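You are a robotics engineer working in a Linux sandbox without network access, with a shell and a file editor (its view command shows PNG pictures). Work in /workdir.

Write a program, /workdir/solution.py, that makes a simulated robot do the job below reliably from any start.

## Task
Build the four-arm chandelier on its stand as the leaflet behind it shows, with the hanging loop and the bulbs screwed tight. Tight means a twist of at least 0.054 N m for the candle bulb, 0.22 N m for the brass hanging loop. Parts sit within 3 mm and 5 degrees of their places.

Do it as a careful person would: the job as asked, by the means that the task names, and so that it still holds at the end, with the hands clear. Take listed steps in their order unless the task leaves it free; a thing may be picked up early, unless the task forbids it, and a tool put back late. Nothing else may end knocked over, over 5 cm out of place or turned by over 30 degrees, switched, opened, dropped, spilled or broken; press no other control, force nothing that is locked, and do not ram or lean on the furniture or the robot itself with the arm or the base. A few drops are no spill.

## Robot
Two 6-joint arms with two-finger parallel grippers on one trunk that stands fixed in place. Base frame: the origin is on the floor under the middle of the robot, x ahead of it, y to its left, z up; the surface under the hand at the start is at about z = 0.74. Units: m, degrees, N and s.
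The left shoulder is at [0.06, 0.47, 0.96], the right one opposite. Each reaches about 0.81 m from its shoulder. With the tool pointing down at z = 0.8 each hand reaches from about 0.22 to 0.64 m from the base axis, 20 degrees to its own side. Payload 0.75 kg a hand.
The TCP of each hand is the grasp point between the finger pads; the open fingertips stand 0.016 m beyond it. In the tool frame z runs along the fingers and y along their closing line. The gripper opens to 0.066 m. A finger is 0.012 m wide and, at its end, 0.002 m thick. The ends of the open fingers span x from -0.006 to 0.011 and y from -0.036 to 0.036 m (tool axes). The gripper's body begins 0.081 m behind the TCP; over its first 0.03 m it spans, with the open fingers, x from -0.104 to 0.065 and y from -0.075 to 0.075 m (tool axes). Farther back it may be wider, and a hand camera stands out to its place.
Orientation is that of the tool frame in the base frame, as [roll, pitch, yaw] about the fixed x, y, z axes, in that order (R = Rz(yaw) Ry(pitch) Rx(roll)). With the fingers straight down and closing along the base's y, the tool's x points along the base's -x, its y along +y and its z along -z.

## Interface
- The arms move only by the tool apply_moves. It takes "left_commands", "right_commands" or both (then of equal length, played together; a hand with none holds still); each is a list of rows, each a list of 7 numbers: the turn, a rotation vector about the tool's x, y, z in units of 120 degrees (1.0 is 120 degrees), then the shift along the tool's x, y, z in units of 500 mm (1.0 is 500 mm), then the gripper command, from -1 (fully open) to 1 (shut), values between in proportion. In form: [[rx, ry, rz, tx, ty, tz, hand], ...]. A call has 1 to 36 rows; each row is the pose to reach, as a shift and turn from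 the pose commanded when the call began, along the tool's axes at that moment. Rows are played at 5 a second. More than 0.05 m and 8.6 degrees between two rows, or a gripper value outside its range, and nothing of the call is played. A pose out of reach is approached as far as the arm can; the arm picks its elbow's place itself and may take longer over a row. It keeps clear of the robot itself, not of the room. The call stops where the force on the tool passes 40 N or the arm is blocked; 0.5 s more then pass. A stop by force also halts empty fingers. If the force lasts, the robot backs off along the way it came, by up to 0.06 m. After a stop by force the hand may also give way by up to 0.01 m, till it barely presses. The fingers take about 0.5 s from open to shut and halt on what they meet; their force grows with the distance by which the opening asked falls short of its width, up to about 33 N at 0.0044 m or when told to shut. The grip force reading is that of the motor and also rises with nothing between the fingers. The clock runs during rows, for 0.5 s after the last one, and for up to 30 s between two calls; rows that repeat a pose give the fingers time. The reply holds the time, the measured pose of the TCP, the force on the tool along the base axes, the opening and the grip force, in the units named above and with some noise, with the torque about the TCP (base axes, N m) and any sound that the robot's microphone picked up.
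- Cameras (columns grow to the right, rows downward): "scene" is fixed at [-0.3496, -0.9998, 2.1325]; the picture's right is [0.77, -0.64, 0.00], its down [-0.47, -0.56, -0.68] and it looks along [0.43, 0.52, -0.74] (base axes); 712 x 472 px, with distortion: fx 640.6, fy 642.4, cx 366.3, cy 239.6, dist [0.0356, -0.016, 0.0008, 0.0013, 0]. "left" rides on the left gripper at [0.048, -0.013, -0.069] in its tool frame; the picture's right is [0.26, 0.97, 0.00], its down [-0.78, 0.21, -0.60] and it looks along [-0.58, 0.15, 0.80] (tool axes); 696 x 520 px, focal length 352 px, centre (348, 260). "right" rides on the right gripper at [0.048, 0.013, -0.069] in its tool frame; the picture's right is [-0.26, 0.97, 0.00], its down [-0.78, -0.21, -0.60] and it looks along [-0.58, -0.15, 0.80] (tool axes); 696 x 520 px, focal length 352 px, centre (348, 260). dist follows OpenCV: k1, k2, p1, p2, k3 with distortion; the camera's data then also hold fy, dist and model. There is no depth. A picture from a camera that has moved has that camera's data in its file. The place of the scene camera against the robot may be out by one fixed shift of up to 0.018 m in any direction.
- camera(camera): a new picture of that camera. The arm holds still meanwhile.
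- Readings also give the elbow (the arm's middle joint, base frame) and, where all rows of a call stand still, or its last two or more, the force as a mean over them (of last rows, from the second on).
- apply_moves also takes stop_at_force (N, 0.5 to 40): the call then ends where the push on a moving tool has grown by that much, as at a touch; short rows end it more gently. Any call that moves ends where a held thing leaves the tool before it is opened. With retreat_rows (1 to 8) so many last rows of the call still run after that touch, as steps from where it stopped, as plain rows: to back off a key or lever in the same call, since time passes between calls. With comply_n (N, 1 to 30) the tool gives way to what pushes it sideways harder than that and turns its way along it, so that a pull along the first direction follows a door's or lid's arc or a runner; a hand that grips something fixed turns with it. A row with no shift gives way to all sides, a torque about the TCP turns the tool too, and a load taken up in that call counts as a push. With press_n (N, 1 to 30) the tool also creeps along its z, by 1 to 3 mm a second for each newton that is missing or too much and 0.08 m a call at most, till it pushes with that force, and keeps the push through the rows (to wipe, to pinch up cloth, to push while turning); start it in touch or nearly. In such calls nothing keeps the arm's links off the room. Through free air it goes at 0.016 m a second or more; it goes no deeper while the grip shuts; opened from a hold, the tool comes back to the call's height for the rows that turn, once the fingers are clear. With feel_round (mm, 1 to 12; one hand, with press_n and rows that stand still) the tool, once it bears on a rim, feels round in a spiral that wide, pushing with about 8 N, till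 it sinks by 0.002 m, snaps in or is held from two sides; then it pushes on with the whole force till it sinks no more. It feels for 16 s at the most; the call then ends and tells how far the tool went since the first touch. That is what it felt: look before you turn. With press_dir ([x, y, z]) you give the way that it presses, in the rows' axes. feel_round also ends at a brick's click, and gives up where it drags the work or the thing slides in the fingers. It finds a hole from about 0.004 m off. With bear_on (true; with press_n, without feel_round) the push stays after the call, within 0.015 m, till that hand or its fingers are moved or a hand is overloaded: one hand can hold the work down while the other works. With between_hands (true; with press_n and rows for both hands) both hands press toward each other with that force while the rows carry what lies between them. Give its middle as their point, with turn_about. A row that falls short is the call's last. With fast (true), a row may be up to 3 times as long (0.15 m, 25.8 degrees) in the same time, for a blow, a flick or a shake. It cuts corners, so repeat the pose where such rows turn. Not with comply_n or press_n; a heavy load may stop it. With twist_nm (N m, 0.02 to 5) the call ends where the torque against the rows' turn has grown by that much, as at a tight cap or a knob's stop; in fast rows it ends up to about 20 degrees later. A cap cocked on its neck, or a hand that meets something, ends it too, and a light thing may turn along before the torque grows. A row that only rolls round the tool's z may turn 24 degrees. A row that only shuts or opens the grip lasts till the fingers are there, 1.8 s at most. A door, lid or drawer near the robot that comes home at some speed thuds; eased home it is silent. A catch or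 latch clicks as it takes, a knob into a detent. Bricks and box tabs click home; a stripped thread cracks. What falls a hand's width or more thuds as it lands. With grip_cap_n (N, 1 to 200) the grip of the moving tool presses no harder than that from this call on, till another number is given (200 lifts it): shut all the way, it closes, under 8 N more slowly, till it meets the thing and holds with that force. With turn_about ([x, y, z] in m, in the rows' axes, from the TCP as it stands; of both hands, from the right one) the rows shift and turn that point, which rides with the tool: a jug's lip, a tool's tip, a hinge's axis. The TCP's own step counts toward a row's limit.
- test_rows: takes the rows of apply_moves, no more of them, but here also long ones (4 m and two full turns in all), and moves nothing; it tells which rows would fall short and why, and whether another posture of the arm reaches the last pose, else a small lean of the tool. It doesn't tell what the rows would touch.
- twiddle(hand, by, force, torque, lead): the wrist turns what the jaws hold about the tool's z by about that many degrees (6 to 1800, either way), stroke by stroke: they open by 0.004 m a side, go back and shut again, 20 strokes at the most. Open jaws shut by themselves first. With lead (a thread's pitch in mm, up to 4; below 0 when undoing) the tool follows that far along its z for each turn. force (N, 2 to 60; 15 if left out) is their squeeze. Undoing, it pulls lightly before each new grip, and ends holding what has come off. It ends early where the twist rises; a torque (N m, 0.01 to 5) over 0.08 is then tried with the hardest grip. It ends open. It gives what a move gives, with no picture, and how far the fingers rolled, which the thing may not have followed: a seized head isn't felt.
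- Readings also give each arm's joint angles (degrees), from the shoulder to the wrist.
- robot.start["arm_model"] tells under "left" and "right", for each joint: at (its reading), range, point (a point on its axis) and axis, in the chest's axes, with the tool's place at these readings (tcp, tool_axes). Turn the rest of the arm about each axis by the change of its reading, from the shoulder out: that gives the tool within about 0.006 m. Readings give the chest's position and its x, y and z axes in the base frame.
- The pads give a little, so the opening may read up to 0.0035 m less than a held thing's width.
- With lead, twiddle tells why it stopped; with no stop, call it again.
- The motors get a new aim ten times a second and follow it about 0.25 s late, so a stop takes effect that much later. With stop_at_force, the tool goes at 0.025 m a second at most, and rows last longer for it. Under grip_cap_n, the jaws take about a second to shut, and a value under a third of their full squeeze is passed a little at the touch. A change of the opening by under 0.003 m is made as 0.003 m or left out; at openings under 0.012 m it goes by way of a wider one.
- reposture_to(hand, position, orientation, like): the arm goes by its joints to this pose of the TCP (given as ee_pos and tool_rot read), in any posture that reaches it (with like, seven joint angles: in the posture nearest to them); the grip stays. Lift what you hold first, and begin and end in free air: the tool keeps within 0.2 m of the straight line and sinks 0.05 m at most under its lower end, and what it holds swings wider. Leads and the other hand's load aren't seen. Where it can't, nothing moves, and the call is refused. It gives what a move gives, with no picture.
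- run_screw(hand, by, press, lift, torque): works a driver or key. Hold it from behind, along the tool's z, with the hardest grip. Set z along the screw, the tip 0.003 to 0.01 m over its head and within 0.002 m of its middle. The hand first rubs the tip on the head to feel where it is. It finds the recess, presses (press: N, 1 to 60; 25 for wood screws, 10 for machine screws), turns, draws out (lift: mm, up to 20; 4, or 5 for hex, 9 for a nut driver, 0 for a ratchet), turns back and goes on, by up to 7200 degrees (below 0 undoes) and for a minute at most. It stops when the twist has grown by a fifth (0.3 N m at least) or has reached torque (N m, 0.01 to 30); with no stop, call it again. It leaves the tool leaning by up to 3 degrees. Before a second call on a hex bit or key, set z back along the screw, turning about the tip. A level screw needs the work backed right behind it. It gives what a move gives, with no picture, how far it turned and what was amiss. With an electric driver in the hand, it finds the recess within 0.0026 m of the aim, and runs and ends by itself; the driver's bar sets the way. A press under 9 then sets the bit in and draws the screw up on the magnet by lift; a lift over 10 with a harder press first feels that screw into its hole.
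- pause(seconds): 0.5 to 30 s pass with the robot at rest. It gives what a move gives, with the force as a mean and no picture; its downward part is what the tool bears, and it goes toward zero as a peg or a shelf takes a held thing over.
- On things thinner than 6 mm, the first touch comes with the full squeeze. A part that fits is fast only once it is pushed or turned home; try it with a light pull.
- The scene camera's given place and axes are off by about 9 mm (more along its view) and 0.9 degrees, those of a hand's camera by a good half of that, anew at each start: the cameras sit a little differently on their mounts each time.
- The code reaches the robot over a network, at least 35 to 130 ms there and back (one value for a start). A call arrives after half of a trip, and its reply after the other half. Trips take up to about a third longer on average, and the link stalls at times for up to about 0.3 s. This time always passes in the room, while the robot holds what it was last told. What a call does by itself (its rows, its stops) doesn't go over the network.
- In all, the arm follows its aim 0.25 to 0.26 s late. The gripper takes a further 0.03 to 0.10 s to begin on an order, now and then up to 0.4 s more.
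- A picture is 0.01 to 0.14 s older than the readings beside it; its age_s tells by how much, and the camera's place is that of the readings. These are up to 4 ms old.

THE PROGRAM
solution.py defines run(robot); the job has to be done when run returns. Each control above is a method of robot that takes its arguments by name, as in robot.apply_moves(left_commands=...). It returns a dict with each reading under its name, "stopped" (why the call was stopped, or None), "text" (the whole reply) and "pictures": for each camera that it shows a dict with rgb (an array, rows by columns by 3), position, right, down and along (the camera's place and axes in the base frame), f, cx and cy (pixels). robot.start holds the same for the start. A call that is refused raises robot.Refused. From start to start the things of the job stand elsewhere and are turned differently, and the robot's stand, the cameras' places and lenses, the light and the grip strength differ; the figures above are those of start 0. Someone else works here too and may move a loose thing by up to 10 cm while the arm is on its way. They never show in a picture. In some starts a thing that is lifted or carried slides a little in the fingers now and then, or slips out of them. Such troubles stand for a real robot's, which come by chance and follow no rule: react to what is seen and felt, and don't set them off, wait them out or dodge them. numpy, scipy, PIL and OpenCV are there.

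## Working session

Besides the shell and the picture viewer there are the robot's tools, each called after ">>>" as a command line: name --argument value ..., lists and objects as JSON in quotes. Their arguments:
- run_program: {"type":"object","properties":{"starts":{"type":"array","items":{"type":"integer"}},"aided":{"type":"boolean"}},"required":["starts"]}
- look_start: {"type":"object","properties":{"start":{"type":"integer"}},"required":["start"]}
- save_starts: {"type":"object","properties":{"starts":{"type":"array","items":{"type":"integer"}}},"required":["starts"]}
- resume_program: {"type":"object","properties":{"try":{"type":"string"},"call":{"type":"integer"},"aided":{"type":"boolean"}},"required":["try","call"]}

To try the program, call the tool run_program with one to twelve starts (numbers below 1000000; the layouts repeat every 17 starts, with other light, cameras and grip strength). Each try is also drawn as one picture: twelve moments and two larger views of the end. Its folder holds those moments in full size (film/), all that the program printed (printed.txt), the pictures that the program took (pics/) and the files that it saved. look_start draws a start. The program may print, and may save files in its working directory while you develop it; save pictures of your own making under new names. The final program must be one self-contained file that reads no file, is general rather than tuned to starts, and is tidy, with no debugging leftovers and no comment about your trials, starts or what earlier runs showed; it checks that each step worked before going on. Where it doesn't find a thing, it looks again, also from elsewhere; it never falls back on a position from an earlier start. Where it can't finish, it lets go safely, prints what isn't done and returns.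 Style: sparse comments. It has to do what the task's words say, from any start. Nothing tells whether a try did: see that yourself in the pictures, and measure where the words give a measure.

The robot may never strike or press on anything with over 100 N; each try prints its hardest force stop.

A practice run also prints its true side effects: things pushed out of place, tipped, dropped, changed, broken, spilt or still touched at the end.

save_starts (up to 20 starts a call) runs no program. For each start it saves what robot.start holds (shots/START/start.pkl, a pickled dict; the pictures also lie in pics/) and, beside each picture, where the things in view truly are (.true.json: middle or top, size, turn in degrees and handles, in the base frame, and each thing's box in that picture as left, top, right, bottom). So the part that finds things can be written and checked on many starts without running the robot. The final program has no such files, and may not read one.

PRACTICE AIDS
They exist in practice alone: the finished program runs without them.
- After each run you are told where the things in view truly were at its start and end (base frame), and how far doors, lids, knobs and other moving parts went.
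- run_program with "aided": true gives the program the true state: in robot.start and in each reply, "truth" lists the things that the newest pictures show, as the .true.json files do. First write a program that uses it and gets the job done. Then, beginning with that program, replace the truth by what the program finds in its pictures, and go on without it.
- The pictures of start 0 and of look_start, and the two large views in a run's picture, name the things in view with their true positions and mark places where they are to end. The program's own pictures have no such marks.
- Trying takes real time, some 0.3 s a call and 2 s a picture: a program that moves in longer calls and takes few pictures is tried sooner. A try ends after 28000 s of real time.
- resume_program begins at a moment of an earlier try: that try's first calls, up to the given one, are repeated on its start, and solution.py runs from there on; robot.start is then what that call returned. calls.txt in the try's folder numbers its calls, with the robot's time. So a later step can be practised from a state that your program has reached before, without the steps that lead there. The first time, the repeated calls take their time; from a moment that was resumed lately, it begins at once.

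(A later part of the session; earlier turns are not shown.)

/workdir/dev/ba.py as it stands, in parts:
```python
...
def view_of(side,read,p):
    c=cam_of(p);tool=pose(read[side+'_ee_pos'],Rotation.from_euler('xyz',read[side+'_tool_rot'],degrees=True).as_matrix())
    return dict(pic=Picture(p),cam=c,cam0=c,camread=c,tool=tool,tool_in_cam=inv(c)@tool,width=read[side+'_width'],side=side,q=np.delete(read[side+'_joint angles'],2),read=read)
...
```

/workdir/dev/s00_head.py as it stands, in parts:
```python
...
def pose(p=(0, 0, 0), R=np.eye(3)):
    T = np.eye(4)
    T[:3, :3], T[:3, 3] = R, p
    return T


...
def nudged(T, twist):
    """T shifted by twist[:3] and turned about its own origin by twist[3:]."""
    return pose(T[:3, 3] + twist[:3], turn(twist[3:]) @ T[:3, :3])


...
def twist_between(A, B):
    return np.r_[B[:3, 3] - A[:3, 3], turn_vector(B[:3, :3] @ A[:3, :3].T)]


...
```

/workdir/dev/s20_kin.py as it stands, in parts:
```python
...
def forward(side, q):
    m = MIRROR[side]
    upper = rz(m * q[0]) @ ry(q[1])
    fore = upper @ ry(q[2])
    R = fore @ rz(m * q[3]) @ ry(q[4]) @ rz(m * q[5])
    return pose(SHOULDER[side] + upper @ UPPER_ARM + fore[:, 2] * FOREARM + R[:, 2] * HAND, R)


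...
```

View /workdir/tmp/m.jpg

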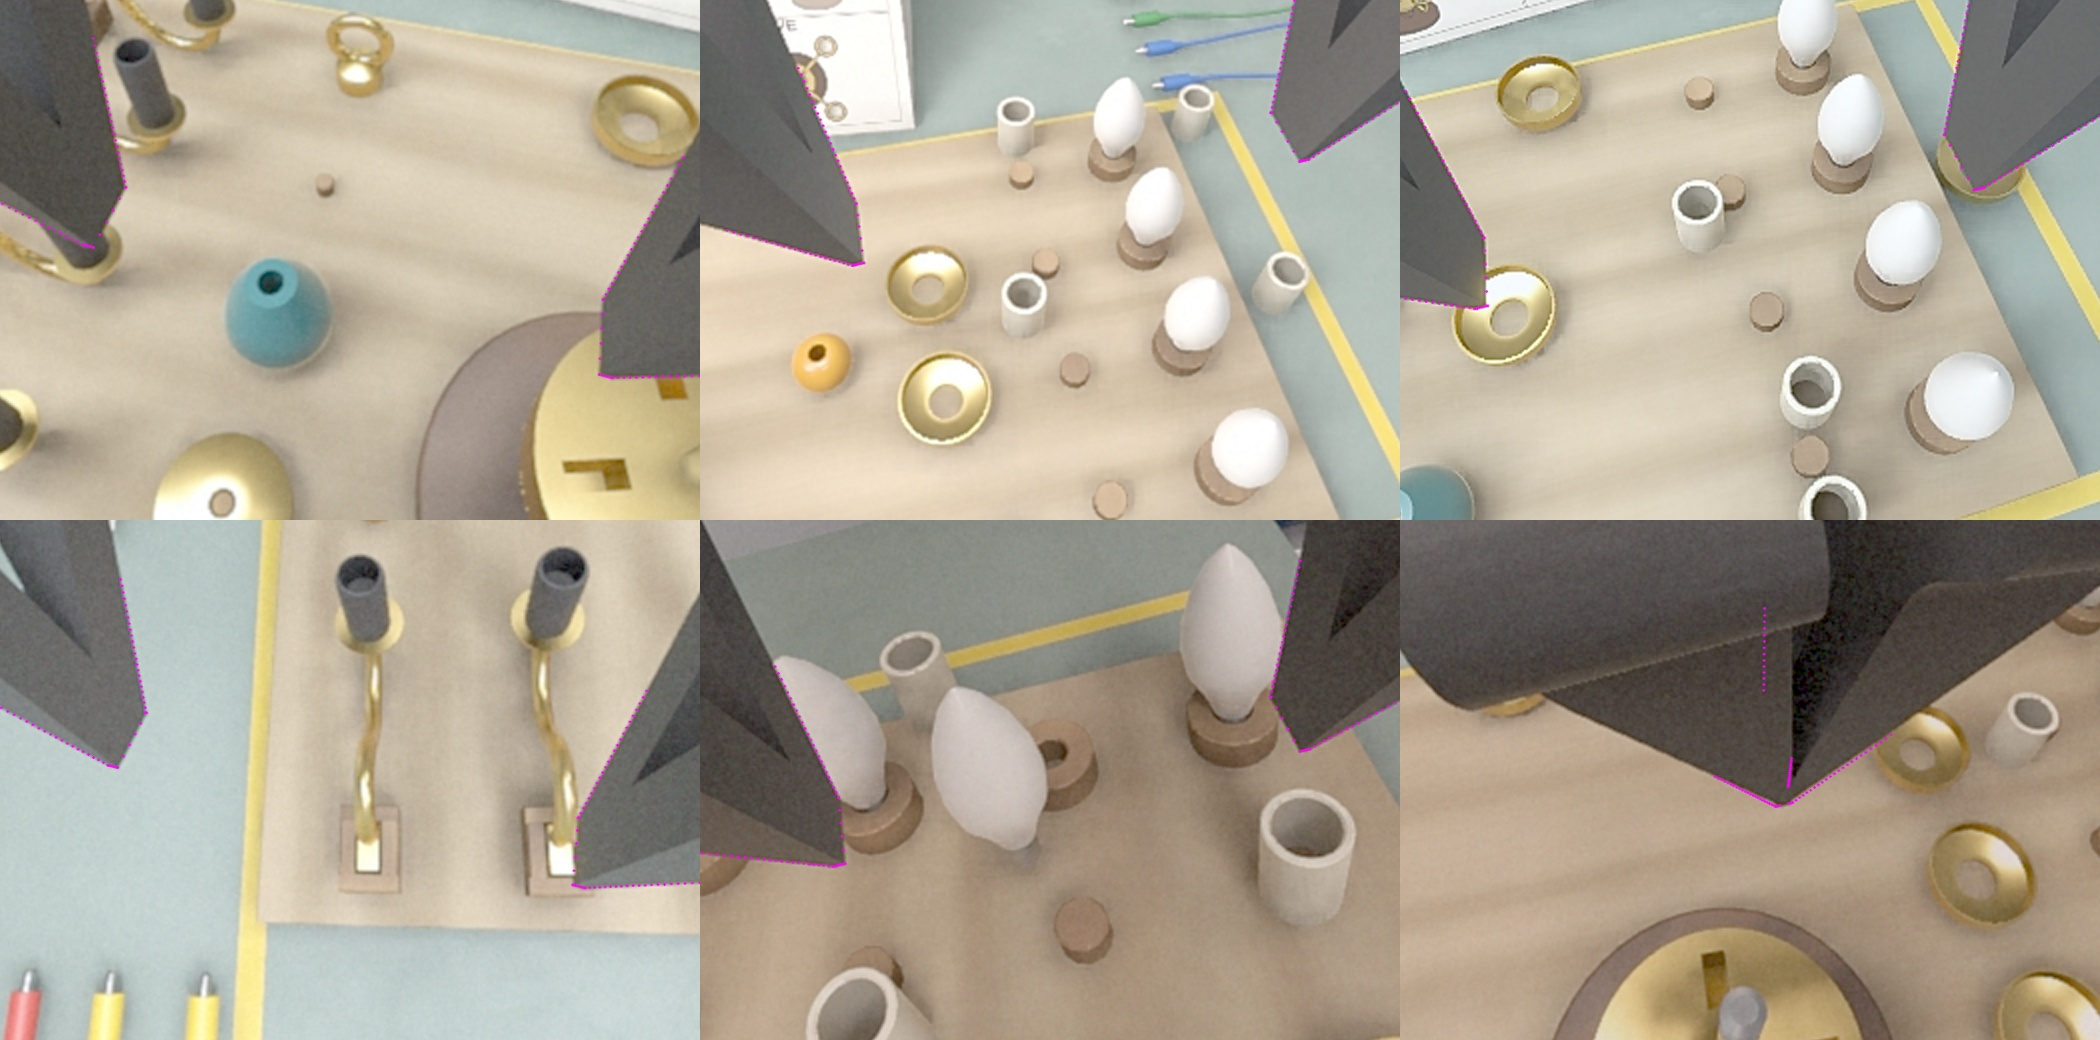

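```bash
cd /workdir; cat > tmp/em3.py <<'E'
exec(open('dev/ba.py').read())
from scipy.optimize import least_squares
D=pickle.load(open('tmp/em.pkl','rb'))
bad={3,17,26,28,52,59,60}
def HEf(side):
    m=MIRROR[side];R=np.array([(-m*.2565,.9665,0),(-.7755,-m*.2055,-.597),(-.577,-m*.153,.802)]).T
    return pose([.048,m*.0125,-.0695],Rotation.from_matrix(R).as_matrix())
FH={(16,'left'):[-1.036,0.491,-6.335,0.126,-0.264,-0.365],(16,'right'):[0.076,3.362,-4.473,-0.003,-0.311,-0.044],(0,'left'):[-5.42,1.605,2.108,0.004,-0.076,-0.017],(0,'right'):[9.07,7.72,-2.102,0.085,0.12,0.153]}
U=np.array([MM]*3+[DEG]*3)
for s in (16,0):
  for side in('left','right'):
    G=[v for i,v in enumerate(D) if v['set']==s and v['side']==side and i not in bad];print('==',s,side)
    for name,ex in(('base',[1]*6+[0]*12),('shift',[1]*3+[0]*15),('shift+sag',[1]*3+[0]*3+[1]*3+[0]*9),('base+sag',[1]*9+[0]*9),('shift+len',[1]*3+[0]*6+[1]*3+[0]*6),('shift+gain',[1]*3+[0]*9+[1]*6),('all',[1]*18)):
        mask=np.r_[np.ones(12),ex]
        def model(x,v):
            x=x*mask;q=v['q'];T0=forward(side,q);m=MIRROR[side]
            r=np.hypot(*(T0[:2,3]-SHOULDER[side][:2]));e=(ry(q[1])@UPPER_ARM)[0]
            sag=np.array([0,x[18]*r/.5,x[19]*(r-e)/.3,0,x[20]*np.sin((q[1]+q[2]+q[4])*DEG),0])
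            qq=q+x[:6]+sag+x[24:30]*(q-[40,10,90,0,70,0])/100
            T=forward(side,qq);up=rz(m*qq[0])@ry(qq[1]);T[:3,3]+=(up[:,2]*x[21]+(up@ry(qq[2]))[:,2]*x[22]+T[:3,2]*x[23])*MM
            T=T@inv(T0)@v['tool']
            B=pose(SHOULDER[side])@nudged(np.eye(4),x[12:18]*U)@pose(-SHOULDER[side])
            return B@T@nudged(HEf(side),x[6:12]*U)
        def res(x): return np.array([twist_between(model(x,v),v['cam'])/U for v in G])
        x0=np.zeros(30);x0[6:12]=FH[s,side]
        f=lambda x:np.r_[(res(x)/[.4,.4,.4,.08,.08,.08]).ravel(),(x-x0)/np.array([3]*6+[.5]*3+[.2]*3+[5]*3+[.5]*3+[1]*3+[3]*3+[1]*6)]
        r=least_squares(f,x0);R=res(r.x)
        print(name.ljust(10),round(2*r.cost),'rms',np.sqrt((R**2).mean(0)).round(2),r.x[:6].round(1),r.x[12:][mask[12:]>0].round(1))
E
python tmp/em3.py
```

```text
== 16 left
base       65 rms [0.19 0.32 0.34 0.06 0.06 0.03] [ 1.3 -0.1 -0.2 -4.2  0.4 -0.1] [ 0.8 -3.6 -0.   0.3  0.2 -0. ]
shift      88 rms [0.21 0.35 0.33 0.07 0.1  0.03] [ 1.3  0.2 -0.1 -4.3  0.3 -0. ] [ 0.9 -3.8  0.2]
shift+sag  85 rms [0.21 0.35 0.33 0.07 0.09 0.03] [ 1.3  0.1 -0.2 -4.3  0.3 -0. ] [ 1.  -3.9  0.1  0.1  0.1 -0.1]
base+sag   63 rms [0.19 0.32 0.34 0.06 0.05 0.03] [ 1.3 -0.1 -0.2 -4.2  0.4 -0.1] [ 0.9 -3.7 -0.1  0.3  0.2 -0.   0.   0.  -0.1]
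shift+len  81 rms [0.18 0.3  0.32 0.07 0.1  0.03] [ 1.3  0.2 -0.1 -4.3  0.3 -0.1] [ 1.2 -4.2 -0.  -0.6 -0.1 -1.6]
shift+gain 77 rms [0.17 0.31 0.35 0.07 0.08 0.03] [ 1.3  0.2 -0.  -4.3  0.2 -0. ] [ 1.  -3.8  0.5 -0.1 -0.1 -0.1 -0.3  0.1 -0. ]
all        49 rms [0.15 0.28 0.26 0.06 0.04 0.04] [ 1.3 -0.3  0.1 -4.2  0.3 -0.1] [ 0.4 -3.3 -0.3  0.3  0.2 -0.   0.3 -0.2  0.1 -0.3  1.  -1.7 -0.2 -0.2 -0.1  0.2  0.2 -0. ]
== 16 right
base       142 rms [0.45 0.43 0.49 0.08 0.09 0.06] [ 0.1 -0.3 -0.2 -0.8  2.1  1.4] [ 6.6  1.8  2.2 -0.4  0.5  0. ]
shift      205 rms [0.46 0.52 0.54 0.13 0.11 0.07] [ 0.1  0.3 -0.1 -0.8  2.   1.4] [6.9 1.6 2.7]
shift+sag  200 rms [0.46 0.54 0.5  0.13 0.1  0.07] [ 0.1  0.3 -0.5 -0.8  2.   1.4] [ 6.7  1.5  2.9 -0.   0.4 -0.2]
base+sag   128 rms [0.44 0.45 0.42 0.07 0.08 0.06] [ 0.1 -0.2 -0.8 -0.8  2.1  1.3] [ 6.   1.6  2.7 -0.4  0.6  0.  -0.1  0.5 -0.1]
shift+len  180 rms [0.41 0.35 0.51 0.12 0.11 0.07] [ 0.2  0.3 -0.1 -0.8  2.   1.4] [ 8.   2.6  3.4 -1.3 -1.3 -0.4]
shift+gain 143 rms [0.35 0.35 0.58 0.11 0.09 0.03] [ 0.2  0.6 -0.2 -0.8  1.8  1.4] [ 5.9  0.5  4.4 -0.8 -0.4 -0.1 -0.3  0.1 -0.1]
all        93 rms [0.39 0.33 0.44 0.06 0.07 0.03] [ 0.1 -0.1 -0.7 -0.8  1.9  1.4] [ 5.6  0.8  3.3 -0.4  0.5  0.   0.3  0.2  0.2  0.2 -0.7 -0.3 -0.6 -0.5  0.2  0.1  0.5 -0.1]
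== 0 left
base       35 rms [0.19 0.36 0.3  0.06 0.08 0.08] [-0.2  0.3 -0.5  1.3  1.  -1. ] [3.1 2.3 2.3 0.1 0.1 0. ]
shift      35 rms [0.19 0.37 0.3  0.06 0.08 0.08] [-0.2  0.5 -0.5  1.3  1.  -0.9] [3.  2.6 2.2]
shift+sag  32 rms [0.22 0.35 0.3  0.05 0.08 0.07] [-0.1  0.7 -0.9  1.4  0.9 -0.9] [ 3.4  2.8  2.6 -0.2  0.5 -0.2]
base+sag   32 rms [0.22 0.35 0.29 0.05 0.08 0.07] [-0.2  0.5 -0.8  1.4  0.9 -0.9] [ 3.3  2.6  2.7  0.2  0.1  0.  -0.2  0.4 -0.3]
shift+len  35 rms [0.21 0.36 0.27 0.06 0.08 0.08] [-0.1  0.5 -0.5  1.3  1.  -0.9] [ 3.9  2.1  1.2 -0.2 -0.8 -0.6]
shift+gain 28 rms [0.19 0.32 0.29 0.05 0.07 0.07] [-0.1  0.7 -0.5  1.2  0.9 -0.9] [ 2.9  2.4  2.9 -0.3 -0.4 -0.2 -0.3 -0.2 -0. ]
all        26 rms [0.16 0.27 0.29 0.04 0.07 0.06] [-0.1  0.8 -1.   1.2  0.8 -0.9] [ 2.6  3.1  3.2  0.   0.   0.  -0.2  0.6 -0.3  0.6  0.7 -0.3 -0.6 -0.3 -0.2 -0.1 -0.3 -0. ]
== 0 right
base       202 rms [0.38 0.58 1.23 0.13 0.23 0.06] [ 0.7 -1.2  0.4 -2.1  0.8 -0.6] [ 4.3  1.3 -0.9 -0.5  0.7  0. ]
shift      255 rms [0.6  0.71 1.28 0.17 0.26 0.07] [ 0.8 -0.3  0.4 -2.   0.8 -0.6] [ 4.3  1.1 -0.6]
shift+sag  233 rms [0.53 0.74 1.3  0.12 0.24 0.09] [ 0.7  0.4 -0.3 -2.   0.9 -0.8] [ 3.1  1.5  0.3 -0.6  0.6 -0.7]
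base+sag   189 rms [0.35 0.59 1.24 0.1  0.22 0.06] [ 0.7 -0.8 -0.2 -2.1  0.9 -0.8] [ 3.4  1.9 -0.4 -0.4  0.7  0.  -0.3  0.7 -0.4]
shift+len  254 rms [0.66 0.7  1.27 0.16 0.26 0.07] [ 0.8 -0.3  0.4 -2.   0.8 -0.6] [ 4.5  1.2  0.3 -0.3  0.   0.8]
shift+gain 235 rms [0.53 0.63 1.3  0.16 0.24 0.07] [ 0.7 -0.3  0.6 -2.1  0.7 -0.7] [ 4.2  2.1 -0.2  0.2 -0.9 -0.4 -0.4  0.1 -0.2]
all        176 rms [0.34 0.53 1.18 0.1  0.22 0.06] [ 0.6  0.2 -0.  -2.1  0.5 -0.9] [ 2.   1.2  3.3 -0.4  0.6  0.  -1.3  0.9 -0.6  0.3  2.3  1.9 -0.3  0.3 -0.8  0.1 -0.6  0.1]
```

```bash
cd /workdir; cat > tmp/c1.py <<'E'
exec(open('dev/ba.py').read())
for side in('left','right'):
    A=[];B=[]
    for s in range(17):
        st=pickle.load(open(f'shots/{s}/start.pkl','rb'));v=view_of(side,st,st['pictures'][side])
        h=inv(v['tool'])@v['cam'];A.append(np.r_[h[:3,3]*1000,Rotation.from_matrix(h[:3,:3]).as_euler('xyz',degrees=True)])
        B.append(np.r_[twist_between(forward(side,v['q']),v['tool'])*[1e3,1e3,1e3,57,57,57],st['chest position']])
    print(np.mean(A,0),np.std(A,0));print(np.mean(B,0),np.std(B,0))
print({k:v for k,v in st['pictures']['left'].items() if k!='rgb'})
t=json.load(open('shots/0/pics/000_scene.true.json'))['things']
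seen=set()
for x in t:
    if x['name'] not in seen: seen.add(x['name']);print(x)
E
python tmp/c1.py
```

```text
[ 47.677 -12.616 -69.377 -36.607   0.014  75.154] [0.217 0.17  0.148 0.066 0.052 0.072]
[ 0.057  0.048  0.034 -0.031 -0.066  0.037 -0.     0.     0.96 ] [0.241 0.235 0.338 0.045 0.035 0.049 0.    0.    0.   ]
[ 47.771  12.655 -69.867 -36.628  -0.015 104.835] [0.834 0.233 0.766 0.058 0.051 0.064]
[ 0.154  0.06  -0.013  0.002 -0.045 -0.026 -0.     0.     0.96 ] [0.199 0.184 0.237 0.037 0.035 0.045 0.    0.    0.   ]
{'position': array([0.236, 0.051, 1.133]), 'right': array([-0.257,  0.966,  0.012]), 'down': array([0.779, 0.2  , 0.594]), 'along': array([ 0.572,  0.162, -0.804]), 'f': 352.0, 'cx': 348.0, 'cy': 260.0, 'age_s': 0.046}
{'name': 'brass chandelier body', 'centre': [0.365, -0.016, 0.848], 'size': [0.152, 0.152, 0.193], 'yaw': -28.0, 'tilt': 0, 'foot_top_z': [0.752, 0.945], 'box': [306, 203, 348, 270]}
{'name': 'curved brass arm', 'centre': [0.331, 0.257, 0.793], 'size': [0.115, 0.028, 0.085], 'yaw': -90.0, 'tilt': 1, 'foot_top_z': [0.75, 0.835], 'box': [256, 188, 281, 212]}
{'name': 'brass drip pan', 'centre': [0.3, -0.258, 0.759], 'size': [0.055, 0.055, 0.015], 'yaw': -111.0, 'tilt': 0, 'foot_top_z': [0.752, 0.767], 'box': [360, 306, 380, 324]}
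{'name': 'ivory candle sleeve', 'centre': [0.447, -0.297, 0.772], 'size': [0.027, 0.027, 0.04], 'yaw': -80.0, 'tilt': 0, 'foot_top_z': [0.752, 0.792], 'box': [416, 285, 427, 301]}
{'name': 'brass clamping plate', 'centre': [0.33, 0.13, 0.758], 'size': [0.053, 0.053, 0.012], 'yaw': -90.0, 'tilt': 0, 'foot_top_z': [0.752, 0.764], 'box': [284, 221, 302, 236]}
{'name': 'teal baluster', 'centre': [0.405, 0.13, 0.778], 'size': [0.048, 0.048, 0.052], 'yaw': -90.0, 'tilt': 0, 'foot_top_z': [0.752, 0.804], 'box': [305, 203, 321, 221]}
{'name': 'amber bead', 'centre': [0.441, -0.172, 0.767], 'size': [0.034, 0.034, 0.03], 'yaw': -51.0, 'tilt': 0, 'foot_top_z': [0.752, 0.782], 'box': [383, 262, 395, 274]}
```

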